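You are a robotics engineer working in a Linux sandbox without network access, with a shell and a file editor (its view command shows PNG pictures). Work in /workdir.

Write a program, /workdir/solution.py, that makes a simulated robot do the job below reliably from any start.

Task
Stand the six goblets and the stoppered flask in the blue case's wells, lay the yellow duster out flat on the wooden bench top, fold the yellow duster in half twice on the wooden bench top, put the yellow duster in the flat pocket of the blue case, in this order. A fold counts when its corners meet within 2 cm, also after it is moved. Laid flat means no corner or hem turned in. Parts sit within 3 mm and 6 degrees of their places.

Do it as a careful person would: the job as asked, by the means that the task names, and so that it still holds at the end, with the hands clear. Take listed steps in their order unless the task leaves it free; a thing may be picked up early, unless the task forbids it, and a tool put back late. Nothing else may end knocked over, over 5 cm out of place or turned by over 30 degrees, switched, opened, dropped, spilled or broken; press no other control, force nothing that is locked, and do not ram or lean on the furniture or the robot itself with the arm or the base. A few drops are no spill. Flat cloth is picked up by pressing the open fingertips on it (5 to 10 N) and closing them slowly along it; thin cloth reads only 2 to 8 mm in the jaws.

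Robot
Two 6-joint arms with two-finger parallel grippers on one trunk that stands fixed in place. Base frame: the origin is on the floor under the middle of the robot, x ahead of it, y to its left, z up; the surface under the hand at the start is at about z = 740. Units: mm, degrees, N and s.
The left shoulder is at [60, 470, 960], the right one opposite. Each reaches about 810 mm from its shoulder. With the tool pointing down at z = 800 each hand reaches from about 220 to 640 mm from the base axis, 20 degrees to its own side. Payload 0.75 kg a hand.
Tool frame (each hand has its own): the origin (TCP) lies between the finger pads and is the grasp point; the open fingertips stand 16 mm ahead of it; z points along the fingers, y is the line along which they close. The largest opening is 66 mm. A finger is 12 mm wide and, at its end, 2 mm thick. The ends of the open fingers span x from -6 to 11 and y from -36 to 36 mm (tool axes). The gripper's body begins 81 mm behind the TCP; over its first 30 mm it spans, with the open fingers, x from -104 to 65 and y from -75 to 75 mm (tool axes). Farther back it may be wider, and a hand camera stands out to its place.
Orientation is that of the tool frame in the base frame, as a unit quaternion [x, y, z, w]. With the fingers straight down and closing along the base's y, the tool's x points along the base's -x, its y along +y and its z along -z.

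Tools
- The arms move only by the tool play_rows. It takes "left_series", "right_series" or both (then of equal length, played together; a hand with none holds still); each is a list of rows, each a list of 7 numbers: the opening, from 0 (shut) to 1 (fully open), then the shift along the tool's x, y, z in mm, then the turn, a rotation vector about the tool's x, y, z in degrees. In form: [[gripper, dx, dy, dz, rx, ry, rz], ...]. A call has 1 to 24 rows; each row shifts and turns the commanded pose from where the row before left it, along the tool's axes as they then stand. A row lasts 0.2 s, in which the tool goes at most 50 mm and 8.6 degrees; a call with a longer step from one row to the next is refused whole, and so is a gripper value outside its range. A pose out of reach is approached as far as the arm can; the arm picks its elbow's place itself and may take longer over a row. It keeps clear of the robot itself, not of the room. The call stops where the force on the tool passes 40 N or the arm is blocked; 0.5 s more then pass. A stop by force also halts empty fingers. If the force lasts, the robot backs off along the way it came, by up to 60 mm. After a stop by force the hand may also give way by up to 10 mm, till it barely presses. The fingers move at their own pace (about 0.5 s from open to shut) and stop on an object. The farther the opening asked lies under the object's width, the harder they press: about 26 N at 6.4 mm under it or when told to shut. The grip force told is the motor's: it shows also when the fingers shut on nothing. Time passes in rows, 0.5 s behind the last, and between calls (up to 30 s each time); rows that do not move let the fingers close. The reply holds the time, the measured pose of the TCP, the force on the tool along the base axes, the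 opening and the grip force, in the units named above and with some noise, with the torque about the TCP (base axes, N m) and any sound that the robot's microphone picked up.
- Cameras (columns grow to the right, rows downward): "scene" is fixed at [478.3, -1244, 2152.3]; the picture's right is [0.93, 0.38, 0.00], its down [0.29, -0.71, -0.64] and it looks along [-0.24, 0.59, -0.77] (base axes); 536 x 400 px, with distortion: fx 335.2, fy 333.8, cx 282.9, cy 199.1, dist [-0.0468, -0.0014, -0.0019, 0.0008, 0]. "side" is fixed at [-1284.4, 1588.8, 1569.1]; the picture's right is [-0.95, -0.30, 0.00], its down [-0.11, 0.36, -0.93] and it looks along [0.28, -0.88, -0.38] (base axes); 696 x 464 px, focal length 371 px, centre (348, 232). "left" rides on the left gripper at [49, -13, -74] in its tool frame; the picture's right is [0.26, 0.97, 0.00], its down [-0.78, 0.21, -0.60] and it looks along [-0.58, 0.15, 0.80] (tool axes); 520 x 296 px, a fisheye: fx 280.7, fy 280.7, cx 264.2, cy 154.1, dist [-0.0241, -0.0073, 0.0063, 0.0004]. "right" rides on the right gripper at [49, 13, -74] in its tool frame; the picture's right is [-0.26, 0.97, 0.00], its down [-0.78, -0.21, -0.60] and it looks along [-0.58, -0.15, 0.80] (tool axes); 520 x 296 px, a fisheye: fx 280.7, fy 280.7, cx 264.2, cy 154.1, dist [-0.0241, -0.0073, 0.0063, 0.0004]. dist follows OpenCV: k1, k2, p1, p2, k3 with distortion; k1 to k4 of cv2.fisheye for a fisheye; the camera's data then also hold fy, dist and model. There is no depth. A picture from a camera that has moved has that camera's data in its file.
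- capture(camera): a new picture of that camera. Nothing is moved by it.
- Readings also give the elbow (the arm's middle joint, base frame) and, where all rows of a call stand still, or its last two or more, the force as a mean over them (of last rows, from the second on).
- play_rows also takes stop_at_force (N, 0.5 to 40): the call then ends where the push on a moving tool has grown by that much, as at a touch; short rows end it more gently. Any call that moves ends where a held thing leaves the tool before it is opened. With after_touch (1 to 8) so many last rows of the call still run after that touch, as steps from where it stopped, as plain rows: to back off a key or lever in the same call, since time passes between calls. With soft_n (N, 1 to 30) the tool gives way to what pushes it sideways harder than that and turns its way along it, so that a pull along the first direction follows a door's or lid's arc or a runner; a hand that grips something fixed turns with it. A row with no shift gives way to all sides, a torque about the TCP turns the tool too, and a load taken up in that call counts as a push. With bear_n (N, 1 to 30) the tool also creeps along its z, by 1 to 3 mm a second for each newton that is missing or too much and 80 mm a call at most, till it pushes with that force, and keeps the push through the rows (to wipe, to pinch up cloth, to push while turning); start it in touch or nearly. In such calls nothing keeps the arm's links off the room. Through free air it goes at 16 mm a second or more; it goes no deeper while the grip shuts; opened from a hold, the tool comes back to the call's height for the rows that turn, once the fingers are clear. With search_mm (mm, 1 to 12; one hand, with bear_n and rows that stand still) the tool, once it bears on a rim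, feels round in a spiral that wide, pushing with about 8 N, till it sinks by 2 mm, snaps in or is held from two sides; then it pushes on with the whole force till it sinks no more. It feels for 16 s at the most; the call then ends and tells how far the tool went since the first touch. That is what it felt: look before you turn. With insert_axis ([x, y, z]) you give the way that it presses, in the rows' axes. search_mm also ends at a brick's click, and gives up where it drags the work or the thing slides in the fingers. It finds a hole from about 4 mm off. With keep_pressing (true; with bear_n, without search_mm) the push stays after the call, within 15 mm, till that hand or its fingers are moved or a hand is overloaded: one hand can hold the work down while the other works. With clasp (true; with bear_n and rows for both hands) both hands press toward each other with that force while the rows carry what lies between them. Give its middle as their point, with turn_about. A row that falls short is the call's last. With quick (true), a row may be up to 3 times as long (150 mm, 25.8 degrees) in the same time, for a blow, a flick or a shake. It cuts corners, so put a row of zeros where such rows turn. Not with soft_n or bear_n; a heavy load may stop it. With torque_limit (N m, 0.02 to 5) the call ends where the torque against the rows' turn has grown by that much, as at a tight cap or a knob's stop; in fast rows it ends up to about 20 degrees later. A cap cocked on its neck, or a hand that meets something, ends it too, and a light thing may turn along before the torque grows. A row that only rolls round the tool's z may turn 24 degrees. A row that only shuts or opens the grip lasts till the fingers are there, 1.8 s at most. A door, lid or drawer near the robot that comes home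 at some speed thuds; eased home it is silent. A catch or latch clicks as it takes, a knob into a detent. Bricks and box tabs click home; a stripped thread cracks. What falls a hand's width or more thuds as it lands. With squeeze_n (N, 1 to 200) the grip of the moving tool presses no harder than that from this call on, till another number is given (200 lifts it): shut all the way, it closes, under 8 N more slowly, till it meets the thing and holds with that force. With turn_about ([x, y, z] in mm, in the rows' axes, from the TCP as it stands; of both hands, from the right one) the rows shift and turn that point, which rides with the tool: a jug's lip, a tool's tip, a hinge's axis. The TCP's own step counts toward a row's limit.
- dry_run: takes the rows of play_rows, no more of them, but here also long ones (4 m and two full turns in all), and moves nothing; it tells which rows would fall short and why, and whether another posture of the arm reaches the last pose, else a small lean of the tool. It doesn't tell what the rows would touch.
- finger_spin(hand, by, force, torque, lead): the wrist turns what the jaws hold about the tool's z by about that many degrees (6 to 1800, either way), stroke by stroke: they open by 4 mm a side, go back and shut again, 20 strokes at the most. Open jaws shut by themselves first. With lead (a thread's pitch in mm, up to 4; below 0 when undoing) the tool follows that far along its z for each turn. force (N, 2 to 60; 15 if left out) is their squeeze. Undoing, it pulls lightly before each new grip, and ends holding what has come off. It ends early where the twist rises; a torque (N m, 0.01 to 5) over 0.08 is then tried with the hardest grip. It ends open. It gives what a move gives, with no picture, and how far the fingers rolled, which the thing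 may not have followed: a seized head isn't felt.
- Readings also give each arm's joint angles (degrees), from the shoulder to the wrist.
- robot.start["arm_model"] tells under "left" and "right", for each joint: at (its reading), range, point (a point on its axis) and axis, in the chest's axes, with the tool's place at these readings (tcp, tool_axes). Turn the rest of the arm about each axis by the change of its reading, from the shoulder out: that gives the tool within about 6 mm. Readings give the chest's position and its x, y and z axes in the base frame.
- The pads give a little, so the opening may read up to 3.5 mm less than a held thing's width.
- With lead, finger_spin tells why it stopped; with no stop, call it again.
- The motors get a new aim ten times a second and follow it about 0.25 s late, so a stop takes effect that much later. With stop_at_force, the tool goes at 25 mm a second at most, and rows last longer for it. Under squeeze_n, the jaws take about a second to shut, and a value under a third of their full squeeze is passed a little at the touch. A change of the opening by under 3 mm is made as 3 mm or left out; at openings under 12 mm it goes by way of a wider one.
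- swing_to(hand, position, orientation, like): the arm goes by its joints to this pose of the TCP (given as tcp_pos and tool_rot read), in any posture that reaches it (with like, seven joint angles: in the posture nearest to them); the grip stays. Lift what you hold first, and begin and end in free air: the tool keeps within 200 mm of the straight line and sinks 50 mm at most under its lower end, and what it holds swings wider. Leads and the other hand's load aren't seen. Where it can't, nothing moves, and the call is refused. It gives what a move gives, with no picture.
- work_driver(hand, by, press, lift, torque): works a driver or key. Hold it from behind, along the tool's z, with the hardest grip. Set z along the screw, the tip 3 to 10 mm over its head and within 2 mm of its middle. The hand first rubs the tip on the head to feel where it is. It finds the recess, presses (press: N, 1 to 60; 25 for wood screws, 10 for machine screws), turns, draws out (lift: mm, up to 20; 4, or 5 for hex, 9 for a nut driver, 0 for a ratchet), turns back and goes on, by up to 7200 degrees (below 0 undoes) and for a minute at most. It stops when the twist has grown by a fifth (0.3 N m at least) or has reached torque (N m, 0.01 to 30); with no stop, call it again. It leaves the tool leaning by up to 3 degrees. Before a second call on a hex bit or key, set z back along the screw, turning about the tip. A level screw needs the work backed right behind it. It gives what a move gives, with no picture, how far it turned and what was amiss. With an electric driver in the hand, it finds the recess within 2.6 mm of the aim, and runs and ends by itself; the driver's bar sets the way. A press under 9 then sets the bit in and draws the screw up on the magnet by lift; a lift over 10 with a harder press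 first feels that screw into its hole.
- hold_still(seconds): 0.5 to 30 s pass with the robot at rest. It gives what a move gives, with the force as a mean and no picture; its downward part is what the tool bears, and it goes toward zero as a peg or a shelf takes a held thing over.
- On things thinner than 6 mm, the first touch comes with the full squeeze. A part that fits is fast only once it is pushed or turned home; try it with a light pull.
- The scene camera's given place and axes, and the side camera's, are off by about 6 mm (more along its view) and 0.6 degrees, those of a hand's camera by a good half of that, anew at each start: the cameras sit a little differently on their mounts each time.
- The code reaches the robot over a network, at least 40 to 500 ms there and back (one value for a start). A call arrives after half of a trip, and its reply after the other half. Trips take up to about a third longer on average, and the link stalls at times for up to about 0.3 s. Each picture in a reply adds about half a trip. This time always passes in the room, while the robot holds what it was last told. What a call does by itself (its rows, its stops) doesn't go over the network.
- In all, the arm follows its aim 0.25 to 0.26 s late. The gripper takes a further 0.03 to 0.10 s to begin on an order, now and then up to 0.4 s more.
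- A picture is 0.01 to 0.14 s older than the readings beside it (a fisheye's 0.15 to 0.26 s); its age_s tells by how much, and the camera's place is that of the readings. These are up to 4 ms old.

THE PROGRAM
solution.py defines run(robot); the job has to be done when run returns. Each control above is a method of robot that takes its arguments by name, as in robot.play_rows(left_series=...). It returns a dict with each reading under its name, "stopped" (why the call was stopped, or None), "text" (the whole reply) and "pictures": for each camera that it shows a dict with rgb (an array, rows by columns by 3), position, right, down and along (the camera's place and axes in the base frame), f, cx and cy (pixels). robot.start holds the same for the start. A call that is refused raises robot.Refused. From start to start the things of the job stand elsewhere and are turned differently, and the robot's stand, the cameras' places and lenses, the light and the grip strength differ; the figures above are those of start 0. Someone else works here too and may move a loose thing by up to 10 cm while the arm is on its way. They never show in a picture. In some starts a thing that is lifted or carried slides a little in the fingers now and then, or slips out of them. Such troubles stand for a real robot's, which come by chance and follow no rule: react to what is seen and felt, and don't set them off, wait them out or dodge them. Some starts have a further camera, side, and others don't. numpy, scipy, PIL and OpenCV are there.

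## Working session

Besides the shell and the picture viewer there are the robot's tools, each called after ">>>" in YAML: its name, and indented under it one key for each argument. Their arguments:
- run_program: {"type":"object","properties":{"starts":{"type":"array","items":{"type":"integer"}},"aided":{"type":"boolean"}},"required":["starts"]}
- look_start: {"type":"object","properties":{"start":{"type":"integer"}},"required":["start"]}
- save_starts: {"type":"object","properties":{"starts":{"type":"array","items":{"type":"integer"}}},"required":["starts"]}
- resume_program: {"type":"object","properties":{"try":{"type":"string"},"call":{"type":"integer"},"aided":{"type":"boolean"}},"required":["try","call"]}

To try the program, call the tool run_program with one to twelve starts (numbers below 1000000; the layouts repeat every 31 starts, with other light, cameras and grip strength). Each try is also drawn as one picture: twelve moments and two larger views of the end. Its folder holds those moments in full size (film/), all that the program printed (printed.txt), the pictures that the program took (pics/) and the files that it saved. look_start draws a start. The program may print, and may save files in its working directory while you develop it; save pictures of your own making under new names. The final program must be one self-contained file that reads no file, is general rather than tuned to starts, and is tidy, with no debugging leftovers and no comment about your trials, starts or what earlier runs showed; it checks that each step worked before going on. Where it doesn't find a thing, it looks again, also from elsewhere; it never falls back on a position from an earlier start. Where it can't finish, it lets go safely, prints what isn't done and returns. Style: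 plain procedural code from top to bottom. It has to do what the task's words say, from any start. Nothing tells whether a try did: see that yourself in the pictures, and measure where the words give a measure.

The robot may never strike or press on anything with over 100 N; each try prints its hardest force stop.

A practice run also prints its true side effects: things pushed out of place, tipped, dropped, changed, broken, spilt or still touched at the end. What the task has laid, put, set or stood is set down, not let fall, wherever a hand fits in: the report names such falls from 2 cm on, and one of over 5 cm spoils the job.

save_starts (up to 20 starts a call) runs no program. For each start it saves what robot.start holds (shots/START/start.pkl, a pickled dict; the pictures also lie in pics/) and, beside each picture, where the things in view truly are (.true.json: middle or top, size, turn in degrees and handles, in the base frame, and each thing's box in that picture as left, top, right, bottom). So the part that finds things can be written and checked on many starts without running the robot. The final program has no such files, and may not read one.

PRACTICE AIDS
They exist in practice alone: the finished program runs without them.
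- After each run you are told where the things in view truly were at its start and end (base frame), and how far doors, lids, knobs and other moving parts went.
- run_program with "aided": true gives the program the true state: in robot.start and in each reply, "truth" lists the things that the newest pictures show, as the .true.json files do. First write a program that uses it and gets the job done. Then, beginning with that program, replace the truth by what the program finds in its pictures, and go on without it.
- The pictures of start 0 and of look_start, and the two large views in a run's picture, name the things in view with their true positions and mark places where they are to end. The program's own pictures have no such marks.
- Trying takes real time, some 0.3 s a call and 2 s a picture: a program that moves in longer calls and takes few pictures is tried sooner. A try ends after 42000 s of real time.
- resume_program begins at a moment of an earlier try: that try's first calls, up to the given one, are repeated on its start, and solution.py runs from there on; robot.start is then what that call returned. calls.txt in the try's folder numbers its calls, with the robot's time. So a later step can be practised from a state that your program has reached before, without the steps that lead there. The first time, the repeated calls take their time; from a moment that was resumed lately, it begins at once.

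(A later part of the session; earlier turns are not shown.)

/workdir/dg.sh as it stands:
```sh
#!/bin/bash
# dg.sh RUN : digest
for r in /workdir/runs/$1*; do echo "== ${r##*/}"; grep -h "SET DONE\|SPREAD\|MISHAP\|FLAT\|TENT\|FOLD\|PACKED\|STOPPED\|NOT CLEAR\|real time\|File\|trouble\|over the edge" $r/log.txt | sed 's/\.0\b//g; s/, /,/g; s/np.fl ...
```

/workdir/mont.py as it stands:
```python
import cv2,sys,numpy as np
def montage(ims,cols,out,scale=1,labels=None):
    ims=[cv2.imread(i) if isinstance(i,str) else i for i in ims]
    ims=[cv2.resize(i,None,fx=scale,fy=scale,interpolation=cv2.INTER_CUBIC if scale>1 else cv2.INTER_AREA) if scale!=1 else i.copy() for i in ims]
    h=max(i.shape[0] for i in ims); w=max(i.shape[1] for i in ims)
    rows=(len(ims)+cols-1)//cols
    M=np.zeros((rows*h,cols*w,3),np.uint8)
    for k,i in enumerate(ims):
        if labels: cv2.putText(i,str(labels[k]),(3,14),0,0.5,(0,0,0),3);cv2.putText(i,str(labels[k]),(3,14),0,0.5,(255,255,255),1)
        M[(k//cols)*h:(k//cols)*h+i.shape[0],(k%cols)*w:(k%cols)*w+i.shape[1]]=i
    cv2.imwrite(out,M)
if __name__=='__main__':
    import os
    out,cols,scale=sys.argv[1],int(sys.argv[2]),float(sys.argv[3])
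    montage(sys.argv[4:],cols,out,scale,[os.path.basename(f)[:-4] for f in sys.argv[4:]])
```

```bash
cd /workdir && cat src/e_cloth.py src/f_flat.py
```

```text
# ---------------------------------------------------------------- handling the duster

DUSTER = 278.0                   # length of its sides
PINCH_OPENING = 36.0
POCKET_MIDDLE = np.array([-60.5, 0.0, POCKET])       # in the case's frame
POCKET_SIZE = np.array([181.0, 192.0])


def tip_of(hand):
    return carry(tool(hand), FINGERTIP)


def yaw_of(hand):
    return heading(tool(hand)[:2, 1]) - 90


def nearest_yaw(hand, spot, pleat):
    """Of the two yaws that make a pleat along `pleat`, the one that twists the wrist less."""
    ahead = bearing(hand, spot)
    return ahead + wrapped(2 * (pleat - ahead)) / 2


def tool_at(tip, yaw, tilt, roll=0.0):
    R = aimed(yaw, tilt) @ turn(2, roll)
    return pose(np.asarray(tip) - R @ FINGERTIP, R)


def rolled(T, angle):
    return None if T is None else T @ pose((0, 0, 0), turn(2, angle))


def stance(T):
    """A pose as the fingertips' place, its yaw, its tilt and its roll."""
    tilt = np.degrees(np.arccos(np.clip(-T[2, 2], -1, 1)))
    yaw = heading(T[:, 2]) if tilt > 20 else heading(T[:, 1]) - 90
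    return np.r_[carry(T, FINGERTIP), wrapped(yaw), tilt, heading(aimed(yaw, tilt).T @ T[:3, 0])]


def wheel(A, B):
    """Poses from A to B with the fingertips going straight, while yaw, tilt and roll each change evenly."""
    return [tool_at(s[:3], *s[3:]) for s in np.linspace(stance(A), stance(B), 25)[1:]]


def tips_at(hand, spot, height, yaw, tilt=0.0):
    """The pose with the fingertips `height` over a spot of the bench, tilted as far as the reach needs."""
    for t in np.arange(tilt, 91, 2.0):
        T = tool_at((spot[0], spot[1], BENCH + height), yaw, t)
        if reachable(hand, T) and reachable(hand, shifted(T, 8 * toward(bearing(hand, spot)))):
            return T
    return None


def leaning(hand, spot, height, yaw):
    """As tips_at, but leaning away from the shoulder whatever the yaw."""
    ahead = bearing(hand, spot)
    for lean in np.arange(0, 91, 2.0):
        T = tool_at((spot[0], spot[1], BENCH + height), ahead, lean, ahead - yaw)
        if reachable(hand, T) and reachable(hand, shifted(T, 8 * toward(ahead))):
            return T
    return None


def held_at(hand, spot, height, yaw, tilt=34.0):
    """The pose for holding cloth over a spot: at `height`, or as much higher as the case needs.

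    The right hand is tilted by at least `tilt`, which keeps its bracket from the left hand."""
    ahead = bearing(hand, spot)
    if hand == "right":
        slack = np.interp(length(np.asarray(spot) - shoulder(hand)[:2]), (660, 750), (28, 3)) * np.interp(height, (420, 600), (1, 0))
        yaw = np.clip(yaw, ahead - slack, ahead + slack)
    for more in range(0, 150, 5):
        T = tips_at(hand, spot, height + more, yaw, tilt) if hand == "right" else leaning(hand, spot, height + more, yaw)
        if T is not None and clearance(hand, T, 0) > 9:
            return T
    return None


def board_side():
    """How far to the left the board reaches."""
    return float(carry(WORLD["board"], [[-165, 107, 0], [165, 107, 0]])[:, 1].max())


def holds_cloth(hand):
    return ARM[hand]["grip"] == 0 and ARM[hand]["width"] > 0.7


def lead(tracks, speed=20.0, **options):
    """Lead the hands through their lists of poses in one smooth move, and check that they keep their hold."""
    paths, poses = {hand: [] for hand in tracks}, {hand: tool(hand) for hand in tracks}
    holders = [hand for hand in ARM if holds_cloth(hand)]
    for goals in zip(*tracks.values()):
        goals = dict(zip(tracks, goals))
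        if any(T is None or true_joints(hand, T, USUAL) is None for hand, T in goals.items()):
            raise Trouble("the duster is out of reach")
        n = max(len(line(poses[hand], T, speed)) for hand, T in goals.items())
        for hand, T in goals.items():
            q = paths[hand][-1] if paths[hand] else ARM[hand]["q"]
            paths[hand] += (joint_path(hand, line(poses[hand], T, n=n), q)
                            or list(np.linspace(q, true_joints(hand, T, q), n + 1)[1:]))
        poses = goals
    why = follow(paths, **options)
    if holders and (why or not all(map(holds_cloth, holders))):
        raise Trouble(why or "the duster slipped out")


def pocket_places(points):
    """Places as they lie from the pocket's middle, along the case's axes."""
    return (points - carry(WORLD["case"], POCKET_MIDDLE)[:2]) @ WORLD["case"][:2, :2]


def pinch_pose(hand, spot, yaw):
    """The pose for a pinch, on the bench or in the pocket, if the arm reaches it and keeps clear there."""
    packed = np.all(np.abs(pocket_places(spot)) < POCKET_SIZE / 2)
    T = tips_at(hand, spot, POCKET + 8 - BENCH if packed else 4, yaw)
    if T is None or T[2, 2] > -0.7 or clearance(hand, shifted(T, (4 if packed else -4) * UP), PINCH_OPENING) < 7:
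        return None
    return T


def downward(T, force):
    return dict(bear_n=force, insert_axis=(T[:3, :3].T @ -UP).tolist())


def press_on(hand, T):
    """Set the open fingertips on the cloth and keep them pressing there."""
    far = length(tool(hand)[:2, 3] - T[:2, 3]) > 60
    if (far and go(hand, raised(hand, T, np.clip(tool(hand)[2, 3] - T[2, 3], 60, 170)), grip=PINCH_OPENING)
            or go(hand, raised(hand, T, 40), grip=PINCH_OPENING) or move(hand, T, speed=14)):
        raise Trouble("the way to the duster is not free")
    play({hand: still_rows(hand, 6)}, keep_pressing=True, **downward(T, 6))
    dev_print("pinch", hand, carry(T, FINGERTIP).round(), "yaw", round(yaw_of(hand)), "tilt", round(np.degrees(np.arccos(-T[2, 2]))), "down", gap(tool(hand), T).round(1), ARM[hand]["force"])  #DEV


def gather(hand, T):
    """Close the pressing fingertips along the cloth and lift a little. Tells whether they hold it."""
    for _ in range(3):
        widths = np.r_[np.arange(ARM[hand]["width"] - 4, 0, -4), 0, 0, 0]
        if not play({hand: [[w / FULL, 0.05 * (-1) ** k, 0, 0, 0, 0, 0] for k, w in enumerate(widths)]}, **downward(T, 6)):
            break
    ARM[hand]["grip"] = 0.0
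    move(hand, raised(hand, T, 14), speed=12)
    anchor(hand)
    dev_print(" width", ARM[hand]["width"])  #DEV
    return holds_cloth(hand)


def pinch(hand, T):
    press_on(hand, T)
    return gather(hand, T)


def let_go(hands, rise=70.0):
    for hand in hands:
        ARM[hand]["grip"] = 30.0
    play({hand: still_rows(hand, 2) for hand in hands})
    lead({hand: [raised(hand, tool(hand), rise)] for hand in hands}, speed=18)


def drag(spot, shift, swivel=0.0, opening=56.0, across=False, back=0.0):
    """Press the left fingertips on the cloth and draw it along the bench, turning it by `swivel`, and then `back` a little."""
    yaw = nearest_yaw("left", spot, (90 if across else heading(shift)) - swivel / 2)
    T, end = pinch_pose("left", spot, yaw), pinch_pose("left", spot + shift, yaw + swivel)
    if T is None or end is None:
        return False
    go("left", raised("left", T, 45), grip=opening)
    move("left", T, speed=14)
    press = downward(T, 3)
    trace("left", [T] * 5 + line(T, end, n=int(min(max(length(shift) / 10, abs(swivel) / 4) + 1, 17))), rest=1, **press)
    dev_print("drag", np.round(spot), np.round(shift), round(swivel), "miss", gap(tool("left"), end).round(1), ARM["left"]["force"])  #DEV
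    miss = gap(end, tool("left")) * (1, 1, 0, 0, 0, 1)
    if length(miss[:2]) > 5:
        trace("left", line(tool("left"), nudged(tool("left"), 0.7 * miss), n=3), rest=1, **press)
        dev_print(" then", gap(tool("left"), end).round(1), ARM["left"]["force"])  #DEV
    if back:
        trace("left", line(tool("left"), shifted(tool("left"), -back * np.r_[unit(shift), 0]), n=4), rest=1, **press)
    move("left", raised("left", tool("left"), 45), speed=16)
    anchor("left")
    return True


def slide(shape, shift, swivel):
    """Shift and turn the flat duster, pulling it where it follows by itself."""
    middle, way = shape["middle"], unit(shift)
    aside = np.clip(107 ** 2 * np.radians(swivel) / max(length(shift), 1), -85, 85) * np.array([way[1], -way[0]])
    for ahead, share in product((135, 110, 85, 65, 45, 25, 0), (1, 0.6, 0.2)):
        arm = ahead * way + share * aside
        moved = shift + turn(2, swivel)[:2, :2] @ arm - arm
        if (depth_in(shape, middle + arm) > 36 and min(0, moved[0]) + (middle + arm)[0] > BENCH_EDGE + 25
                and drag(middle + arm, moved, swivel)):
            return


def stretch():
    """Draw the left hand outward till the cloth between the hands is taut; returns the span."""
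    for _ in range(3):
        before = tip_of("left")
        outward = unit((before - tip_of("right")) * [1, 1, 0])
        play({"left": still_rows("left", 16)}, bear_n=2, insert_axis=(tool("left")[:3, :3].T @ outward).tolist())
        dev_print("stretch", (tip_of("left") - before).round(1), "span", round(length(tip_of("left") - tip_of("right"))), [(ARM[h]["width"], ARM[h]["force"]) for h in ARM])  #DEV
        if length(tip_of("left") - before) < 25:
            break
    span = length(tip_of("left") - tip_of("right"))
    lead({"left": [shifted(tool("left"), -12 * outward)]})
    anchor("left")
    return span


def clamp(hand):
    ARM[hand]["grip"] = 0.0
    play({hand: [[width / FULL, 0, 0, 0, 0, 0, 0] for width in (54, 42, 30, 18, 6, 0, 0)]})
    return holds_cloth(hand)


def free_middle():
    """The middle of the free part of the bench."""
    return np.array([420.0, board_side() + 225])


def point_down(hand):
    """Bring a hand, however its wrist is turned, to its own side of the free bench with the fingers slanting down."""
    spot = (320, board_side() + 30) if hand == "right" else (350, board_side() + 330)
    goal = held_at(hand, spot, 400, -90 * SIDE[hand])
    for _ in range(3):
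        anchor(hand)
        if not follow({hand: joint_path(hand, wheel(tool(hand), goal)) or joint_line(hand, true_joints(hand, goal, USUAL))}):
            return


def withdraw(hand):
    """Open a hand wherever it is, and take it up and aside."""
    set_grip(hand, 40 if tip_of(hand)[2] < RIM + 30 else FULL)
    if tool(hand)[2, 2] > 0:
        point_down(hand)
    elif tip_of(hand)[2] < 950:
        go(hand, raised(hand, tool(hand), 960 - tip_of(hand)[2]))
    park(hand)


def put_duster_down():
    """Whichever hand holds the duster lowers it onto the bench; both hands go clear."""
    holder = next((hand for hand in ARM if holds_cloth(hand)), "left")
    withdraw(OTHER[holder])
    x, y, z = tip_of(holder)
    if holds_cloth(holder) and (z > BENCH + 45 or y < board_side() or x < BENCH_EDGE + 30):
        if z < BENCH + 330:
            go(holder, raised(holder, tool(holder), BENCH + 330 - z))
        point_down(holder)
        stations = ((360, 250, 360), (420, 240, 200), (520, 220, 40)) if holder == "left" else ((290, 100, 360), (320, 90, 180), (370, 60, 50))
        for x, y, height in stations:
            go(holder, held_at(holder, (x, board_side() + y), height, -75 * SIDE[holder]))
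    withdraw(holder)


# ---------------------------------------------------------------- laying the duster out

# Where the hanging duster's lowest corner is to be for each hand to take it, and how high the other hand can hold it.
CORNER_PLACE = {"left": np.array([380.0, 70.0, 1000.0]), "right": np.array([380.0, 80.0, 1110.0])}
HIGHEST = {"left": 1440.0, "right": 1370.0}
DIAGONAL_SPAN = 268.0            # between the hands, at least, when they hold opposite corners
INSET = np.array([64.0, 32.0])   # of a pinch along and from a hem: nearer to the corner, its crease would curl that

# How far the hands are ahead of the lower hem, and how high, while hanging cloth comes to lie on the bench.
LAYING = np.array([(0, 258), (37, 226), (86, 188), (158, 122), (218, 58), (242, 30), (290, 22)])


def take_heap(shape, attempt):
    """Pinch the cloth well inside the place that stands out farthest."""
    way = shape["outline"][np.argmax(np.linalg.norm(shape["outline"] - shape["middle"], axis=1))] - shape["middle"]
    best = shape["middle"] + max(length(way) - 80, 0) * unit(way)
    spots = map_points(np.argwhere(shape["patch"])[::53])
    costs = [length(spot - best) + 4 * max(26 - depth_in(shape, spot), 0) for spot in spots]
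    for spot, twist in product(spots[np.argsort(costs)], (0, 45, 90)):
        T = pinch_pose("left", spot, nearest_yaw("left", spot, heading(way) + twist + 45 * attempt))
        if T is not None and spot[0] > BENCH_EDGE + 22:
            if not pinch("left", T):
                raise Trouble("a pinch missed")
            return
    raise Trouble("the duster lies out of reach")


def swing_paths(hand, T, q):
    """Paths that bring this hand from T, under the other one, to its side with the cloth between them; or None."""
    other, apart = OTHER[hand], tip_of(OTHER[hand]) - carry(T, FINGERTIP)
    span, y = length(apart) - 20, board_side() + 30
    lower = wheel(T, held_at(hand, (320, y) if hand == "right" else (350, y + span), 400, -90 * SIDE[hand]))
    yaws = (-50, np.interp(span, (200, 300), (0, -90))) if other == "left" else (60, 90)
    roll, upper = stance(tool(other))[5] if other == "right" else 0, []
    for P, k in zip(lower, np.linspace(0, 1, len(lower) + 1)[1:]):
        tip = carry(P, FINGERTIP) + span * unit((1 - k) * unit(apart) + k * SIDE[other] * np.array([0.1, 1, 0]))
        held = held_at(other, tip[:2], min(tip[2], HIGHEST[other]) - BENCH, np.interp(k, (0, 1), yaws))
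        upper.append(rolled(held, (1 - k) * roll))
    paths = {hand: joint_path(hand, lower, q), other: None if any(P is None for P in upper) else joint_path(other, upper)}
    return None if None in paths.values() else paths


def clamp_plan(hand, tip, hems):
    """How to come at a hanging corner from below with a finger on each face: the way there, and the swing after it."""
    normal, hold, plans = unit(np.cross(*hems)), tip + 28 * unit(unit(hems[0] + hems[1]) + 0.7 * UP), []
    for aside, tilt in product((40, 50, 60), range(150, 99, -10)):
        yaw = bearing(hand, tip) - SIDE[hand] * aside
        x, y, z = aimed(yaw, tilt).T @ normal
        for roll in {wrapped(2 * heading((y, -x))) / 2 + flip for flip in (0, 180, -180)}:
            if abs(roll) < 125:
                plans.append((40 * abs(z) - tilt / 2 + abs(roll) / 4 + abs(aside - 50) / 5, tool_at(hold, yaw, tilt, roll)))
    for _, T in sorted(plans, key=lambda plan: plan[0]):
        before = shifted(T, -100 * T[:3, 2])
        path = joint_path(hand, wheel(tool(hand), before) + line(before, T, 14))
        if path and min(q[4] for q in path) > 15 and clearance(hand, before, FULL) > 20:
            swing = swing_paths(hand, T, path[-1])
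            if swing:
                dev_print("clamp", hand, stance(T).round(), "normal off", round(np.degrees(np.arcsin(abs(normal @ T[:3, 2])))))  #DEV
                return path, swing
    return None


def take_lowest(hand, by_corner):
    """With the duster hanging from the other hand, clamp its lowest corner and bring the hands level. Returns their span."""
    other, place = OTHER[hand], CORNER_PLACE[hand]
    top = place + (1370 - place[2]) * UP
    lead({other: [raised(other, tool(other), max(BENCH + 380 - tip_of(other)[2], 0))]}, speed=28)
    for attempt in range(5):
        top[2] = min(top[2], HIGHEST[other])
        twist = (0, 30, -30)[attempt % 3]
        T = held_at(other, top[:2], top[2] - BENCH, -50 * SIDE[other] + twist)
        lead({other: [rolled(T, 2 * twist if other == "right" else 0)]}, speed=25, rest=8)
        corner = lowest_corner(hand, tip_of(other), place[2], 295 if by_corner and attempt < 3 else 60)
        plan = corner and clamp_plan(hand, *corner)
        if not plan:
            top += np.clip(place - corner[0], -60, 60) if corner else (0, 0, 40 * (-1) ** attempt)
            continue
        if not follow({hand: plan[0]}, rest=2) and clamp(hand):
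            span = length(tip_of(other) - tip_of(hand))
            dev_print("clamped", ARM[hand]["width"], "span", round(span), "corners in tool", sorted(carry(inverse(tool(hand)), dev_now()).round().tolist(), key=length)[:2])  #DEV
            if follow(plan[1]) or not all(map(holds_cloth, ARM)):
                raise Trouble("the hands could not be brought level")
            return span
        set_grip(hand, FULL)
        follow({hand: plan[0][::-1]})
    raise Trouble("the hanging duster's lowest corner was missed")


def trailing_corner(shape):
    """The right angle that fits the draped duster's near end: misfit, heading of its hem toward the right hand, and tip."""
    points = shape["outline"][~shape["doubtful"] & (shape["outline"][:, 0] > BENCH_EDGE + 6)]
    points, fits = points[np.linalg.norm(points - points[np.argmin(points @ toward(-15)[:2])], axis=1) < 110], []
    for angle in range(-93, -20, 3):
        local = points @ turn(2, angle)[:2, :2]
        fits.append(((local - local.min(0)).min(1).mean(), angle, turn(2, angle)[:2, :2] @ local.min(0)))
    return min(fits, key=lambda fit: fit[0])


def take_third_corner(span):
    """The duster hangs doubled between opposite corners: draw it onto the bench over the near edge, and move the left
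    hand to the upper of the two corners that trail. Tells whether it holds there."""
    y = board_side() + 45
    stations = [(200, 300, 225, 300), (200, 150, 225, 150), (300, 135, 330, 125), (400, 60, 490, 45)]
    lead({"right": [held_at("right", (x, y), height, 85) for x, height, _, _ in stations],
          "left": [held_at("left", (far, y + np.sqrt((span - 12) ** 2 - (far - x) ** 2)), height, -90) for x, _, far, height in stations]}, speed=22)
    dev_now("draped")  #DEV
    let_go(["left"], rise=110)
    for inset in (INSET, INSET + 14):
        shape = shape_from(glance(box_round((BENCH_EDGE + 80, y + 200), 170), twist=45))
        dev_shape(shape, None, "glance")  #DEV
        if shape is None or shape["doubtful"].mean() > 0.9:
            return False
        misfit, angle, tip = trailing_corner(shape)
        dev_print("apex", tip.round(), angle, "slack", round(misfit, 1)); dev_report("")  #DEV
        spot = tip + turn(2, angle)[:2, :2] @ inset
        T = pinch_pose("left", spot, angle)
        if misfit > 9 or T is None or depth_in(shape, spot) < 22 or spot[0] < BENCH_EDGE + 25 or hands_apart("left", T) < 20:
            return False
        if pinch("left", T):
            return True
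        let_go(["left"], rise=110)
    return False


def held_line(span, x, height, aside=0.0):
    y = board_side() + np.interp(x, (300, 550), (55, 42)) + aside
    return {"right": held_at("right", (x, y), height, 88, 34 if span < 225 else 10),
            "left": held_at("left", (x, y + span), height, -90)}


def sweep(stations, span, speed=20.0):
    """Lead the held hem through stations (x, height, and perhaps a shift to the left) in one smooth move."""
    lines = [held_line(span, *station) for station in stations]
    lead({hand: [poses[hand] for poses in lines] for hand in ARM}, speed)


def hang():
    """Lift the duster clear of the bench with both hands and draw it taut; returns the span."""
    span = length(tip_of("left") - tip_of("right")) - 15
    sweep([(340, 200), (340, 330)], span)
    return stretch()


def lay_flat():
    """Hang the duster by the two held corners and draw it down flat toward the robot."""
    span = length(tip_of("left") - tip_of("right"))
    start = next((x for x in range(540, 400, -4) if all(held_line(span, x, h)["right"] is not None for h in (300, 258))), 400)
    sweep([(start, 300)], span)
    play({hand: still_rows(hand, 4) for hand in ARM})
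    sweep([(max(start - ahead, 225), height) for ahead, height in LAYING], span)
    let_go(list(ARM))


def spread(shape, attempt):
    """Hand over hand, get hold of two opposite corners, then of two neighbouring ones, and lay the duster out by them."""
    take_heap(shape, attempt)
    holder, ready = "left", 1
    for count in range(8):
        span = take_lowest(OTHER[holder], count > 0)
        if count >= ready and span > DIAGONAL_SPAN:
            dev_mark("diagonal")  #DEV
            holder, ready = "left", count + 2
            if take_third_corner(stretch()) and 0.58 * DUSTER < hang() < 0.9 * DUSTER:
                dev_now("hung")  #DEV
                lay_flat()
                return park("right")
        let_go([holder], rise=40)
        park(holder)
        holder = OTHER[holder]
    raise Trouble("no two neighbouring corners were found")


def sides_of(frame):
    return np.linalg.norm(np.roll(frame, -1, 0) - frame, axis=1)


def dents_of(shape, frame):
    """How far the outline stays short of each corner of its frame."""
    return np.array([np.linalg.norm(shape["outline"] - corner, axis=1).min() for corner in frame])


def lies_flat(shape, slack=0.0):
    """Whether the outline is a full square, with no corner or hem missing."""
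    frame = frame_of(shape)
    hollow = max(cv2.pointPolygonTest(frame.astype(np.float32), tuple(point), True) for point in shape["outline"][::4])
    dev_print("flat?", round(shape["area"]), "sides", sides_of(frame).round(), "dents", dents_of(shape, frame).round(1), "hollow", round(hollow, 1), "doubt", shape["doubtful"].sum())  #DEV
    return (shape["area"] > 0.955 * DUSTER ** 2 - 150 * slack and sides_of(frame).min() > DUSTER - 11 - slack / 2
            and max(dents_of(shape, frame).max(), hollow) < 7.5 + slack)


def full_square(shape):
    """The square of the duster's size that holds its outline and touches most of it: its middle and its axes."""
    points, fits = shape["outline"][::3], []
    for angle in range(90):
        axes = turn(2, angle)[:2, :2]
        local = points @ axes
        for middle in product(*zip(local.min(0) + DUSTER / 2, local.max(0) - DUSTER / 2)):
            inside = DUSTER / 2 - np.abs(local - middle).max(1)
            fits.append((np.exp(-(inside / 3) ** 2).sum() - np.sum(inside < -8), axes @ middle, axes))
    return max(fits, key=lambda fit: fit[0])[1:]


def tuck_of(shape, count):
    """The middle of the duster's full square, the way from there to the largest part that is tucked under, and its depth."""
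    middle, axes = full_square(shape)
    rim = box_round((0, 0), DUSTER) @ axes.T
    lack = np.array([max(-depth_in(shape, middle + point), 0) for point in rim])
    worst = rim[lack.argmax()] if lack.max() > 7 else axes @ turn(2, 90 * count)[:2, :2] @ (100, 100)
    weights = (lack ** 2 + 1) * (np.linalg.norm(rim - worst, axis=1) < 190)
    dev_print("lack", round(lack.max()), "at", worst.round())  #DEV
    return middle, unit(weights @ rim), lack.max()


def scrape(shape, way, depth):
    """Let a corner that is turned in hang over the bench's near edge, and draw it back so that the edge unfolds it."""
    home = np.array([435, board_side() + 250])
    middle, axes = full_square(shape)
    for _ in range(4):
        swivel = np.clip(wrapped(180 - heading(way)), -60, 60)
        if abs(swivel) < 25:
            break
        slide(shape, home - middle, swivel)
        shape = survey(box_round(home, 340))
        if shape is None:
            return
        before, (middle, axes) = heading(axes[:, 0]), full_square(shape)
        way = turn(2, swivel + wrapped(4 * (heading(axes[:, 0]) - before - swivel)) / 4)[:2, :2] @ way
    out = np.clip(2 * depth + 52, 70, 135)
    spot, edge = middle + (DUSTER / np.sqrt(2) - out - 28) * way, np.array([BENCH_EDGE + 28, home[1]])
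    if drag(spot, edge - spot, wrapped(180 - heading(way)), opening=44, back=30):
        dev_now("over the edge")  #DEV
        drag(edge + (290 - out, 0), np.array([out - 10, 0]))


def iron(shape):
    """Draw the duster along the bench, away from whatever is tucked under, till it lies flat or gets no better."""
    areas, pulls = [], []
    while shape is not None and shape["area"] > 0.62 * DUSTER ** 2 and not lies_flat(shape, min(0.4 * len(areas), 2)):
        areas.append(shape["area"])
        if len(areas) > 14 or len(areas) > 7 and max(areas[-7:]) < max(areas[:-7]) + 400:
            break
        middle, way, depth = tuck_of(shape, len(areas))
        if depth < 50 and sum(way @ pulled > 0.75 and areas[-1] < area + 1000 for pulled, area in pulls) > 1:
            scrape(shape, way, depth)
            pulls, middle = [], free_middle()
        else:
            stroke = -np.clip(2.2 * depth + 25, 70, 165) * way
            low = (BENCH_EDGE - 10, board_side() + 15) - shape["outline"].min(0)
            high = (680, board_side() + 570) - shape["outline"].max(0)
            shift = np.clip(stroke, low, high)
            if shift @ unit(stroke) < min(0.7 * length(stroke), 70):       # too near the bench's edge or the board
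                shift = np.clip(-1.2 * stroke, low, high)
            pulls.append((way, areas[-1]))
            slide(shape, shift, 0)
            middle = middle + shift
        shape = survey(box_round(middle, 340))
        dev_report("ironed")  #DEV
    return shape


def find_duster():
    """Map the duster wherever it lies on the bench."""
    for offset in ((30, 0), (220, 50), (30, 250), (30, -280)):
        shape = survey(box_round(free_middle() + offset, 380))
        if shape is not None:
            return shape
    raise Trouble("the duster was not found on the bench")
```

```bash
cd /workdir && ./dg.sh 079
```

```text
== 079_start10
[214 393s] SET DONE
[218 402s] SPREAD
[318 614s] MISHAP the hanging duster's lowest corner was missed
[331 645s] SPREAD
[475 964s] SPREAD
[554 1144s] SPREAD
[554 1144s] File "solution.py",line 2810,in run | File "solution.py",line 2884,in main | File "solution.py",line 2687,in run | File "solution.py",line
[554 1144s] real time 4003
== 079_start13
[201 345s] SET DONE
[204 352s] SPREAD
[469 924s] over the edge open 0.93 top 760 sides [269,263,244,256,385,341]
[505 1000s] over the edge open 0.92 top 756 sides [269,264,251,242,384,337]
[533 1061s] SPREAD
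[615 1242s] SPREAD
[697 1418s] SPREAD
[697 1418s] File "solution.py",line 2810,in run | File "solution.py",line 2884,in main | File "solution.py",line 2687,in run | File "solution.py",line
[697 1418s] real time 4166
== 079_start14
[226 475s] SET DONE
[229 480s] SPREAD
[375 837s] SPREAD
[454 1026s] SPREAD
[608 1404s] FLAT open 0.98 top 749 sides [274,273,263,271,380,385]
[632 1447s] TENT excess {'left': (11.8),'right': (nan)} along 6.9
[645 1478s] FOLD1 sides [134,281,140,279] dents [1,10,7,3] open 0.50 APART [1,5]
[699 1608s] FOLD2 sides [142,153,143,124] dents [1,8,7,7] open 0.26 APART [4,15,17,22,23,33]
[736 1711s] PACKED sides [125,135,116,145] dents [8,3,3,5] open 0.23 APART [2,18,19,21,21,23]
[743 1727s] real time 5124
== 079_start19
[249 438s] SET DONE
[253 447s] SPREAD
[352 665s] SPREAD
[429 837s] SPREAD
[623 1299s] SPREAD
[623 1299s] File "solution.py",line 2810,in run | File "solution.py",line 2884,in main | File "solution.py",line 2687,in run | File "solution.py",line
[623 1299s] real time 3508
== 079_start2
[223 390s] SET DONE
[226 395s] SPREAD
[394 773s] over the edge open 0.78 top 755 sides [170,247,188,269,335,285]
[424 837s] over the edge open 0.79 top 751 sides [172,257,190,270,333,303]
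[446 886s] SPREAD
[643 1285s] SPREAD
[853 1715s] over the edge open 0.9 top 752 sides [238,241,270,263,385,321]
[881 1772s] FLAT open 0.98 top 749 sides [271,268,270,269,385,379]
[914 1837s] TENT excess {'left': (0.5),'right': (17.2)} along 17
[923 1857s] MISHAP its halves came out unequal
[968 1954s] FLAT open 0.98 top 749 sides [264,268,271,269,383,375]
[1001 2022s] TENT excess {'left': (16.7),'right': (nan)} along 7.1
[1010 2041s] MISHAP its halves came out unequal
[1043 2103s] FLAT open 0.98 top 749 sides [264,267,273,269,384,374]
[1075 2162s] TENT excess {'left': (-7.7),'right': (-3.8)} along 8.4
[1088 2189s] FOLD1 sides [141,297,130,277] dents [8,19,10,17] open 0.50 APART [20,24]
[1089 2191s] MISHAP the corners do not meet after the first fold
[1096 2203s] SPREAD
[1096 2203s] File "solution.py",line 2810,in run | File "solution.py",line 2884,in main | File "solution.py",line 2687,in run | File "solution.py",lin
[1096 2203s] real time 6233
== 079_start24
[204 386s] SET DONE
[207 394s] SPREAD
[439 898s] MISHAP no two neighbouring corners were found
[454 931s] SPREAD
[538 1138s] SPREAD
[622 1339s] SPREAD
[622 1339s] File "solution.py",line 2810,in run | File "solution.py",line 2884,in main | File "solution.py",line 2687,in run | File "solution.py",line
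[622 1339s] real time 4360
== 079_start4
[220 412s] SET DONE
[223 417s] SPREAD
[315 619s] SPREAD
[515 1020s] SPREAD
[779 1596s] SPREAD
[779 1596s] File "solution.py",line 2810,in run | File "solution.py",line 2884,in main | File "solution.py",line 2687,in run | File "solution.py",line
[779 1596s] real time 5854
== 079_start9
[217 407s] SET DONE
[220 414s] SPREAD
[228 433s] MISHAP a pinch missed
[236 446s] SPREAD
[243 472s] MISHAP a pinch missed
[253 488s] SPREAD
[260 504s] MISHAP a pinch missed
[270 520s] SPREAD
[270 520s] File "solution.py",line 2810,in run | File "solution.py",line 2884,in main | File "solution.py",line 2687,in run | File "solution.py",line 
[270 520s] real time 766
```

```bash
cd /workdir && for s in 10 24; do grep -v "map view\| then \|case [0-9]\|MARK\|lack \|stretch" runs/079_start$s/log.txt | sed -n '/SET DONE/,$p' | sed 's/\.0\b//g; s/, /,/g; s/ miss .*//; s/ {}//; s/np.float64//g; s/array//g; s/  */ /g; s/ down \[.*//; s/,74[12]\]/]/g; s/corners in tool.*//' | cut -c1-175 | head -100; done
```

```text
[214 393s] SET DONE
[218 402s] flat? 17237 sides [120. 136. 195. 141.] dents [14.1 5.2 9.8 49.8] hollow 60.4 doubt 0
[218 402s] SPREAD
[223 414s] pinch left [566. 271. 744.] yaw 11 tilt 0
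[226 426s] width 1.6
[239 449s] lowest right [ 389. 67. 1133.] views 5 hang 239 angle 93 ('c0','err',([-2.,-0., 4.]),'others',([ -5., -4.,123.,134.]))
[239 449s] clamp right [ 393. 75. 1160. 108. 150. 13.] normal off 19
[243 466s] clamped 2.2 span 204 
[294 554s] lowest left [ 396. 113. 1142.] views 5 hang 228 angle 81 ('c3','err',([ 21., 90.,-32.]),'others',([ 32., 43.,208.,222.]))
[294 554s] clamp left [ 405. 95. 1162. -97. 100. -78.] normal off 1
[312 593s] lowest left [ 396. 108. 1134.] views 5 hang 235 angle 101 ('c3','err',([ 33., 82.,-31.]),'others',([ 31., 33.,226.,234.]))
[312 593s] clamp left [ 400. 91. 1156. -97. 110. -68.] normal off 0
[318 614s] MISHAP the hanging duster's lowest corner was missed
[319 614s] mishap open 0.13 top 1388 corners [[347,38,1371],[336,47,1363],[392,-3,1170],[362,24,1169]] sides [16,207,40,203,210,197]
[331 645s] flat? 17991 sides [153. 129. 112. 160.] dents [ 8.3 12.6 9.7 14.9] hollow 11.3 doubt 0
[331 645s] SPREAD
[335 655s] pinch left [365. 141. 744.] yaw -43 tilt 0
[338 666s] width 1.6
[351 688s] lowest right [ 341. 109. 1114.] views 5 hang 254 angle 93 ('c2','err',([-0., 1., 2.]),'others',([ -2., 48.,103.,218.]))
[351 688s] clamp right [ 341. 113. 1142. 114. 150. 84.] normal off 18
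[355 700s] clamped 1.6 span 229 
[372 731s] lowest left [ 391. 64. 1042.] views 5 hang 329 angle 77 ('c0','err',([-0., 1., 3.]),'others',([ -3.,119.,135.,340.]))
[372 731s] clamp left [ 390. 71. 1070. -111. 130. -25.] normal off 59
[376 744s] clamped 1.6 span 294 
[385 768s] draped open 0.27 top 829 corners [[476,417,803],[481,274],[395,72,829],[415,291]] sides [156,236,237,153,355,68]
[389 776s] glance view 110 n 1 area 18596 open 0.3
[389 776s] open 0.3 top 830 corners [[503,404,743],[487,260],[396,73,830],[414,284,740]] sides [145,226,230,149,359,77]
[405 803s] lowest left [ 422. 106. 1045.] views 5 hang 327 angle 64 ('c0','err',([-2., 1., 4.]),'others',([ -4.,112.,129.,338.]))
[405 803s] clamp left [ 415. 103. 1072. -105. 130. -68.] normal off 39
[409 815s] clamped 1.9 span 295 
[437 865s] lowest right [ 348. 109. 1098.] views 3 hang 322 angle 78 ('c2','err',([ 6., 3.,-0.]),'others',([ 0.,104.,107.,333.]))
[437 865s] clamp right [ 348. 102. 1125. 114. 150. 17.] normal off 34
[441 877s] clamped 1.5 span 295 
[451 903s] draped open 0.33 top 823 corners [[484,389,813],[329,239],[391,56,807],[313,264,744]] sides [227,204,231,222,346,31]
[455 912s] glance view 126 n 1 area 23786 open 0.35
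[455 912s] open 0.35 top 823 corners [[476,415,759],[325,236],[394,56,808],[311,261,744]] sides [235,203,230,226,371,30]
[458 919s] pinch left [371. 226. 744.] yaw -57 tilt 0
[461 929s] width 3.1
[467 943s] hung open 0.13 top 1092 corners [[368,322,852],[330,292,1059],[334,64,1076],[311,313,1065]] sides [213,229,251,221,344,30]
[475 964s] flat? 29288 sides [161. 333. 165. 333.] dents [101. 0.4 3.5 117.9] hollow 81.9 doubt 0
[475 964s] SPREAD
[478 972s] pinch left [399. 293. 744.] yaw -69 tilt 0
[479 975s] stopped: stopped in row 7 (left hand): the held thing left the tool; the commanded pose is now the measured one
[482 980s] width 2.2
[495 1002s] lowest right [ 370. 56. 1107.] views 3 hang 264 angle 86 ('c2','err',([ 3.,-2., 2.]),'others',([ -2., 90., 95.,241.]))
[495 1002s] clamp right [ 373. 55. 1134. 100. 120. -23.] normal off 50
[499 1014s] clamped 1.6 span 239 
[516 1044s] lowest left [ 397. 61. 1046.] views 5 hang 324 angle 112 ('c0','err',([1.,1.,3.]),'others',([ -3.,117.,134.,300.]))
[516 1044s] clamp left [ 401. 66. 1073. -91. 120. 2.] normal off 56
[520 1057s] clamped 2.2 span 288 
[529 1082s] draped open 0.4 top 815 corners [[497,426,796],[314,310],[391,58,793],[327,276]] sides [223,269,233,233,383,37]
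[533 1090s] glance view 138 n 1 area 29131 open 0.44
[533 1090s] open 0.44 top 815 corners [[496,424,748],[314,309],[393,58,793],[325,274]] sides [215,269,232,228,383,38]
[536 1097s] pinch left [362. 261. 744.] yaw -75 tilt 0
[539 1108s] width 2.7
[545 1122s] hung open 0.17 top 1087 corners [[344,352,844],[322,338,1052],[326,76,1059],[333,285,1043]] sides [210,263,210,210,350,56]
[554 1144s] flat? 37273 sides [180. 388. 178. 388.] dents [120.4 11.8 14.3 127.1] hollow 88.3 doubt 0
[554 1144s] SPREAD
[554 1144s] File "solution.py",line 2810,in run | File "solution.py",line 2884,in main | File "solution.py",line 2687,in run | File "solution.py",line 1926,in see_to_duster | 
[554 1144s] real time 4003
[204 386s] SET DONE
[207 394s] flat? 18936 sides [170. 162. 152. 119.] dents [ 5.9 4.3 14.5 25.7] hollow 28.3 doubt 0
[207 394s] SPREAD
[210 401s] pinch left [472. 378. 744.] yaw 28 tilt 0
[213 411s] width 1.7
[226 435s] lowest right [ 417. 54. 1029.] views 5 hang 340 angle 79 ('c3','err',([ 0.,-1., 2.]),'others',([ -2., 68.,142.,326.]))
[226 435s] clamp right [ 413. 46. 1056. 116. 120. 10.] normal off 76
[230 447s] clamped 1.5 span 312 
[258 497s] lowest left [ 423. 96. 1043.] views 3 hang 328 angle 98 ('c1','err',([-1., 2., 4.]),'others',([ -4., 77.,129.,320.]))
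[258 497s] clamp left [ 421. 96. 1071. -86. 110. 20.] normal off 28
[262 509s] clamped 1.3 span 309 
[271 534s] draped open 0.41 top 810 corners [[308,363],[487,470,794],[311,290],[379,107,774]] sides [215,257,198,268,73,379]
[275 542s] glance view 81 n 1 area 38485 open 0.49
[275 542s] open 0.49 top 808 corners [[309,359],[527,440,743],[308,285],[381,103,778]] sides [233,268,200,269,74,369]
[291 569s] lowest left [ 432. 91. 1048.] views 5 hang 324 angle 90 ('c1','err',([ 2.,-1., 2.]),'others',([ -2., 78.,140.,302.]))
[291 569s] clamp left [ 430. 92. 1076. -106. 130. 5.] normal off 7
[295 581s] clamped 1.5 span 303 
[312 615s] lowest right [ 408. 34. 1042.] views 5 hang 327 angle 93 ('c3','err',([2.,2.,1.]),'others',([ -1., 89.,129.,311.]))
[312 615s] clamp right [ 408. 36. 1070. 105. 140. 73.] normal off 29
[316 627s] clamped 1.5 span 299 
[325 652s] draped open 0.37 top 829 corners [[309,314],[487,450,804],[308,284],[397,105,823]] sides [233,252,216,242,30,357]
[329 659s] glance view 92 n 1 area 35356 open 0.42
[329 659s] open 0.42 top 829 corners [[307,306],[529,423,752],[304,275],[394,106,825]] sides [251,269,209,234,31,352]
[345 686s] lowest left [ 426. 106. 1057.] views 4 hang 312 angle 90 ('c1','err',([ 2.,-0., 4.]),'others',([ -4., 89.,119.,312.]))
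[345 686s] clamp left [ 422. 104. 1084. -95. 130. 17.] normal off 1
[349 699s] clamped 1.5 span 292 
[366 733s] lowest right [ 401. 26. 1040.] views 5 hang 330 angle 94 ('c3','err',([2.,0.,3.]),'others',([ -3., 87.,131.,314.]))
[366 733s] clamp right [ 402. 29. 1067. 106. 140. 71.] normal off 27
[370 746s] clamped 1.5 span 301 
[378 767s] draped open 0.39 top 829 corners [[304,311],[486,438,804],[303,279],[396,104,824]] sides [231,250,215,242,32,346]
[382 774s] glance view 103 n 1 area 35614 open 0.42
[382 774s] open 0.42 top 830 corners [[302,307],[523,423,753],[300,275],[393,105,826]] sides [250,268,212,238,32,351]
[398 801s] lowest left [ 415. 115. 1052.] views 4 hang 317 angle 109 ('c1','err',([1.,0.,7.]),'others',([ -7., 87.,116.,312.]))
[398 801s] clamp left [ 413. 112. 1080. -95. 110. 27.] normal off 28
[402 813s] clamped 1.5 span 291 
[419 847s] lowest right [ 414. 35. 1047.] views 4 hang 323 angle 94 ('c3','err',([1.,2.,3.]),'others',([ -3., 90.,124.,307.]))
[419 847s] clamp right [ 414. 38. 1075. 115. 130. 78.] normal off 37
[423 860s] clamped 1.5 span 293 
[432 885s] draped open 0.37 top 828 corners [[309,317],[484,450,804],[312,287],[396,106,823]] sides [229,245,216,243,30,355]
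[436 892s] glance view 114 n 1 area 33903 open 0.41
[436 892s] open 0.41 top 828 corners [[305,308],[515,420,747],[306,279],[394,107,824]] sides [238,252,211,235,29,344]
[439 898s] MISHAP no two neighbouring corners were found
[440 898s] mishap open 0.42 top 827 corners [[305,308],[515,420,747],[306,279],[394,107,824]] sides [238,252,211,235,29,344]
[454 931s] flat? 22982 sides [156. 204. 162. 143.] dents [ 9.4 20. 51.1 10.8] hollow 36.5 doubt 0
[454 931s] SPREAD
[457 940s] pinch left [364. 155. 744.] yaw -18 tilt 0
[460 950s] width 1.9
[473 973s] lowest right [ 436. 91. 1097.] views 5 hang 273 angle 103 ('c1','err',([-4.,-6., 1.]),'others',([ -1., 69., 88.,237.]))
[473 973s] clamp right [ 432. 94. 1125. 106. 140. -36.] normal off 6
[477 985s] clamped 1.5 span 259 
[494 1015s] lowest left [ 401. 132. 1051.] views 3 hang 319 angle 110 ('c3','err',([-1.,-1., 5.]),'others',([ -5., 81.,116.,303.]))
[494 1015s] clamp left [ 400. 127. 1079. -85. 100. 21.] normal off 27
[498 1027s] clamped 1.7 span 298 
[508 1056s] draped open 0.41 top 827 corners [[291,326,743],[392,105,806],[337,316],[491,478,793]] sides [251,228,229,256,47,386]
[512 1063s] glance view 127 n 1 area 42707 open 0.52
[512 1063s] open 0.52 top 827 corners [[284,319,743],[398,105,808],[331,309],[532,435,743]] sides [251,225,237,274,48,362]
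[515 1070s] pinch left [336. 279. 744.] yaw -63 tilt 0
[518 1080s] width 2.5
[524 1095s] hung open 0.14 top 1103 corners [[335,375,1080],[332,116,1072],[353,347,1073],[331,335,830]] sides [259,232,244,253,34,326]
[538 1138s] flat? 35155 sides [253. 226. 254. 245.] dents [ 2.5 152.9 7.4 9.8] hollow 109.1 doubt 0
[538 1138s] SPREAD
[542 1148s] pinch left [264. 199. 744.] yaw -37 tilt 0
[545 1154s] width 2.3
[558 1177s] lowest right [ 433. 118. 1159.] views 3 hang 213 angle 93 ('c3','err',([6.,2.,1.]),'others',([ -1., 27., 73.,156.]))
[558 1177s] clamp right [ 433. 114. 1187. 98. 140. -10.] normal off 8
[562 1189s] clamped 1.7 span 197 
[579 1220s] lowest left [ 425. 108. 1059.] views 3 hang 312 angle 111 ('c1','err',([-3.,-6., 3.]),'others',([ -3., 87.,110.,301.]))
[579 1220s] clamp left [ 427. 110. 1087. -85. 110. 9.] normal off 49
[583 1232s] clamped 1.5 span 293 
[593 1261s] draped open 0.39 top 833 corners [[332,319],[495,479,795],[296,329,745],[396,107,815]] sides [235,254,254,234,38,385]
[597 1268s] glance view 140 n 1 area 41173 open 0.5
[597 1268s] open 0.5 top 831 corners [[327,311],[533,434],[291,322,745],[395,108,815]] sides [240,267,248,227,38,361]
[600 1275s] pinch left [342. 283. 744.] yaw -63 tilt 0
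[603 1286s] width 2.1
[608 1297s] hung open 0.15 top 1105 corners [[339,345,1073],[331,292,832],[302,311,1017],[337,115,1081]] sides [247,188,209,230,75,306]
[622 1339s] flat? 28395 sides [302. 172. 302. 181.] dents [ 4.4 0.1 112. 99. ] hollow 80.5 doubt 0
[622 1339s] SPREAD
[622 1339s] File "solution.py",line 2810,in run | File "solution.py",line 2884,in main | File "solution.py",line 2687,in run | File "solution.py",line 1926,in see_to_duster | 
[622 1339s] real time 4360
```

```bash
cd /workdir && cat src/z_dev.py | head -176; cat maps.py
```

```text
# ---------------------------------------------------------------- development harness
import pickle, time, traceback
DEV = dict(views=[], calls=[], lines=[], n=0)
RESUME = None
np.set_printoptions(linewidth=200, suppress=True, precision=1)


class Spy:
    def __init__(self, robot):
        self._r, self.start, self.Refused = robot, robot.start, robot.Refused
        DEV["truth"] = robot.start.get("truth"); DEV["clock"] = robot.start.get("clock")

    def __getattr__(self, name):
        def call(**k):
            r = getattr(self._r, name)(**k)
            DEV["n"] += 1
            if "left_torque" in r: self._last = {a: np.array(b) for a, b in r.items() if "torque" in a}
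            DEV["truth"] = r.get("truth")
            for t in dev_truth("blue presentation case"): WORLD.setdefault("true_case", np.r_[t["centre"][:2], 0])
            DEV["clock"] = r.get("clock", DEV.get("clock"))
            DEV["calls"].append((DEV["n"], name, {a: b for a, b in k.items() if "series" not in a}, r["text"], r.get("truth")))
            return r
        return call


def dev_print(*a):
    DEV["lines"].append("[%d %.0fs] " % (DEV["n"], DEV.get("clock") or 0) + " ".join(str(x) for x in a))


def dev_view(view):
    view["id"] = len(DEV["views"]); view["call"] = DEV["n"]; view["truth"] = DEV.get("truth")
    view["tools"] = {h: tool(h) for h in ARM}; view["mount"] = mount(view["hand"]); view["case"] = WORLD.get("case")
    DEV["views"].append(view)


def dev_truth(name):
    return [t for t in DEV.get("truth") or [] if t["name"] == name]


def dev_map():
    """truth frame -> program frame"""
    return WORLD["board"] @ pose(-WORLD["true_case"])


def dev_cloth():
    t = dev_truth("yellow duster")
    if not t:
        dev_scene(); t = dev_truth("yellow duster")
    if not t:
        return None
    return carry(dev_map(), t[0]["own_corners"])


def dev_report(tag):
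    t = dev_truth("yellow duster")
    if t:
        c = dev_cloth()
        dev_print(tag, "open", t[0]["lies_open"], "top", t[0]["top_z"], "corners", c.round().tolist(),
                  "sides", [round(length(c[i] - c[(i + 1) % 4])) for i in range(4)] + [round(length(c[i] - c[i + 2])) for i in range(2)], {k: v for k, v in t[0].items() if k not in ("name", "centre", "corners", "top_z", "own_corners", "lies_open", "box")})


def dev_now(tag=None):
    dev_scene()
    if tag: dev_report(tag)
    return dev_cloth()


def dev_mark(name):
    take_readings(WORLD["robot"].play_rows(left_series=still_rows("left", 1)))
    dev_print("MARK", name, "call", DEV["n"])
    pickle.dump((DEV["n"], ARM, {k: v for k, v in WORLD.items() if k not in ("robot", "views")}), open("mark_%s.pkl" % name, "wb"))


def dev_resume(robot):
    if not RESUME:
        return False
    import base64
    marks = [pickle.loads(base64.b64decode(m)) for m in RESUME]
    def off(m):
        if "left_tcp_pos" not in robot.start: return 0
        return sum(length(chain(h, m[1][h]["q"])[0][:3, 3] - robot.start[h + "_tcp_pos"]) for h in ARM)
    DEV["n"], arm, world = min(marks, key=off)
    for h in ARM: ARM[h].update(arm[h])
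    WORLD.update(world); WORLD["robot"] = robot; WORLD.setdefault("board", WORLD["case"]); WORLD.setdefault("misses", []); WORLD.setdefault("seated", []); WORLD.setdefault("in vain", []); WORLD.setdefault("excess", dict(left=0.0, right=0.0))
    if "left_tcp_pos" in robot.start:
        take_readings(robot.start)
        for h in ARM:
            if np.abs(ARM[h]["q"] - arm[h]["q"]).max() > 0.5: ARM[h].update(anchored=False, command=chain(h, ARM[h]["q"])[0], grip=0.0 if ARM[h]["width"] < 10 else FULL); anchor(h)
    if "lens" not in ARM["left"]: v = snap("left"); ARM["left"]["lens"] = {k: v[k] for k in ("f", "fy", "cx", "cy", "dist")}; DEV["views"].clear()
    return True


def dev_scene():
    WORLD["robot"].capture(camera="scene")


def dev_save():
    for v in DEV["views"]:
        for k in [k for k, x in v.items() if k != "rgb" and isinstance(x, np.ndarray) and x.size > 20000]:
            del v[k]
    pickle.dump(dict(views=DEV["views"], calls=DEV["calls"], arm=ARM, world={k: v for k, v in WORLD.items() if k != "robot"},
                     extra=DEV.get("extra"), shown=DEV.get("shown")), open("log.pkl", "wb"))
    open("log.txt", "w").write("\n".join(DEV["lines"]) + "\n")


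JOB = run


def run(robot):
    t = time.time()
    try:
        main(Spy(robot))
    except Exception:
        dev_print(" | ".join(l.strip() for l in traceback.format_exc().splitlines() if "File" in l or ":" in l[:25])[-330:]); print(traceback.format_exc()[-80:])
    dev_print("real time", round(time.time() - t))
    dev_save()


def dev_draw(shape, flat, views, truth=None, centre=None):
    c = np.rint(centre if centre is not None else (shape["middle"] if shape else np.array([450, 250])))
    G = level_grid(c[0] - 200, c[0] + 200, c[1] - 200, c[1] + 200, BENCH + 1, 1.0)[::-1, ::-1]
    im = np.zeros((400, 400, 3), np.float32); done = np.zeros((400, 400), bool)
    for v in views:
        v.setdefault("image", v["rgb"].astype(np.float32))
        px = project(v, G); ok = sample((~ARM[v["hand"]]["fingers"]).astype(np.float32), px) > 0.99
        im[ok & ~done] = sample(v["image"], px)[ok & ~done]; done |= ok
    im = im.astype(np.uint8).copy()
    P = lambda p: (int(round(c[1] + 199 - p[1])), int(round(c[0] + 199 - p[0])))
    if shape:
        for p, d in zip(shape["outline"][::3], shape["doubtful"][::3]): cv2.circle(im, P(p), 0, (255, 0, 0) if d else (0, 0, 255), -1)
    if truth is not None:
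        for i, p in enumerate(truth):
            cv2.circle(im, P(p), 4, (0, 160, 0) if p[2] < 745 else (255, 0, 0), 1); cv2.putText(im, str(i), (P(p)[0] + 4, P(p)[1] - 4), 0, 0.4, (0, 110, 0), 1)
    return im


def dev_shape(shape, flat, tag="map", centre=None):
    views = [v for v in DEV["views"][DEV.get("mapped", 0):] if not v.get("board") and v["width"] > 60 and v["T"][2, 3] > 950][-5:] if tag == "map" else DEV["views"][-1:]
    DEV["mapped"] = len(DEV["views"])
    t = dev_truth("yellow duster")
    v = DEV["views"][-1]; v["tag"] = tag; v["group"] = [w["id"] for w in views]
    DEV.setdefault("shown", {})[v["id"]] = dev_draw(shape, flat, views, dev_cloth() if t and "true_case" in WORLD else None, centre)
    dev_print(tag, "view", v["id"], "n", len(views), "area", shape and shape["area"], "open", t and t[0]["lies_open"])


def dev_press(T, aim):
    arm = ARM["right"]
    dev_print("press", gap(tool("right"), T).round(1), "F", arm["force"], arm["width"])


def dev_folded(tag, shape, frame=None):
    if shape is None: return dev_print(tag, "no shape")
    frame = frame_of(shape) if frame is None else frame
    c = dev_cloth(); t = dev_truth("yellow duster")[0] if c is not None else None
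    text = ""
    if c is not None:
        d = {(i, j): length(c[i] - c[j]) for i in range(4) for j in range(i)}
        text = "open %.2f corners %s" % (t["lies_open"], c.round().astype(int).tolist())
        text += " APART %s" % sorted(round(v) for v in d.values() if v < 100)
    dev_print(tag, "area", round(shape["area"]), "sides", sides_of(frame).round().astype(int).tolist(), "dents", dents_of(shape, frame).round().astype(int).tolist(), text)


def dev_hems(hand, inward, reaches):
    c = dev_cloth() if dev_truth("yellow duster") else None
    text = ""
    if c is not None:
        f = toward(heading(inward) + 90 * SIDE[hand])[:2]; d = c[:, :2] - tip_of(hand)[:2]
        own = np.argsort(d @ inward)[:2]; text = "true %s along %s" % (np.sort(d[own] @ f).round(1), (d[own] @ inward)[np.argsort(d[own] @ f)].round())
    dev_print("hems", hand, "view", len(DEV["views"]) - 1, np.round(reaches, 1), text, "tilt", round(stance(tool(hand))[4]))


def dev_budget():
    DEV["mishaps"] = DEV.get("mishaps", 0) + 1
    if DEV["mishaps"] > DEV.get("budget", 99): raise SystemError("dev budget")
import pickle,numpy as np,cv2,sys
from mont import montage
# maps.py RUN[,RUN] cols scale [ids] : only the maps -> v/a.png
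ims=[];lab=[]
for r in sys.argv[1].split(','):
    L=pickle.load(open('/workdir/runs/%s/log.pkl'%r,'rb')); S=L.get('shown') or {}
    ids=sorted(S) if len(sys.argv)<5 else [sorted(S)[int(i)] for i in sys.argv[4].split(',')]
    for i in ids: ims.append(S[i][:,:,::-1].copy()); lab.append('%s %d'%(r[9:],i))
montage(ims,int(sys.argv[2]),'/workdir/v/a.png',float(sys.argv[3]),lab)
```

```bash
cd /workdir && python3 maps.py 079_start10,079_start24,079_start19 7 0.55 && python3 -c "
from PIL import Image; print(Image.open('/workdir/v/a.png').size)"
```

```text
(1540, 1320)
```

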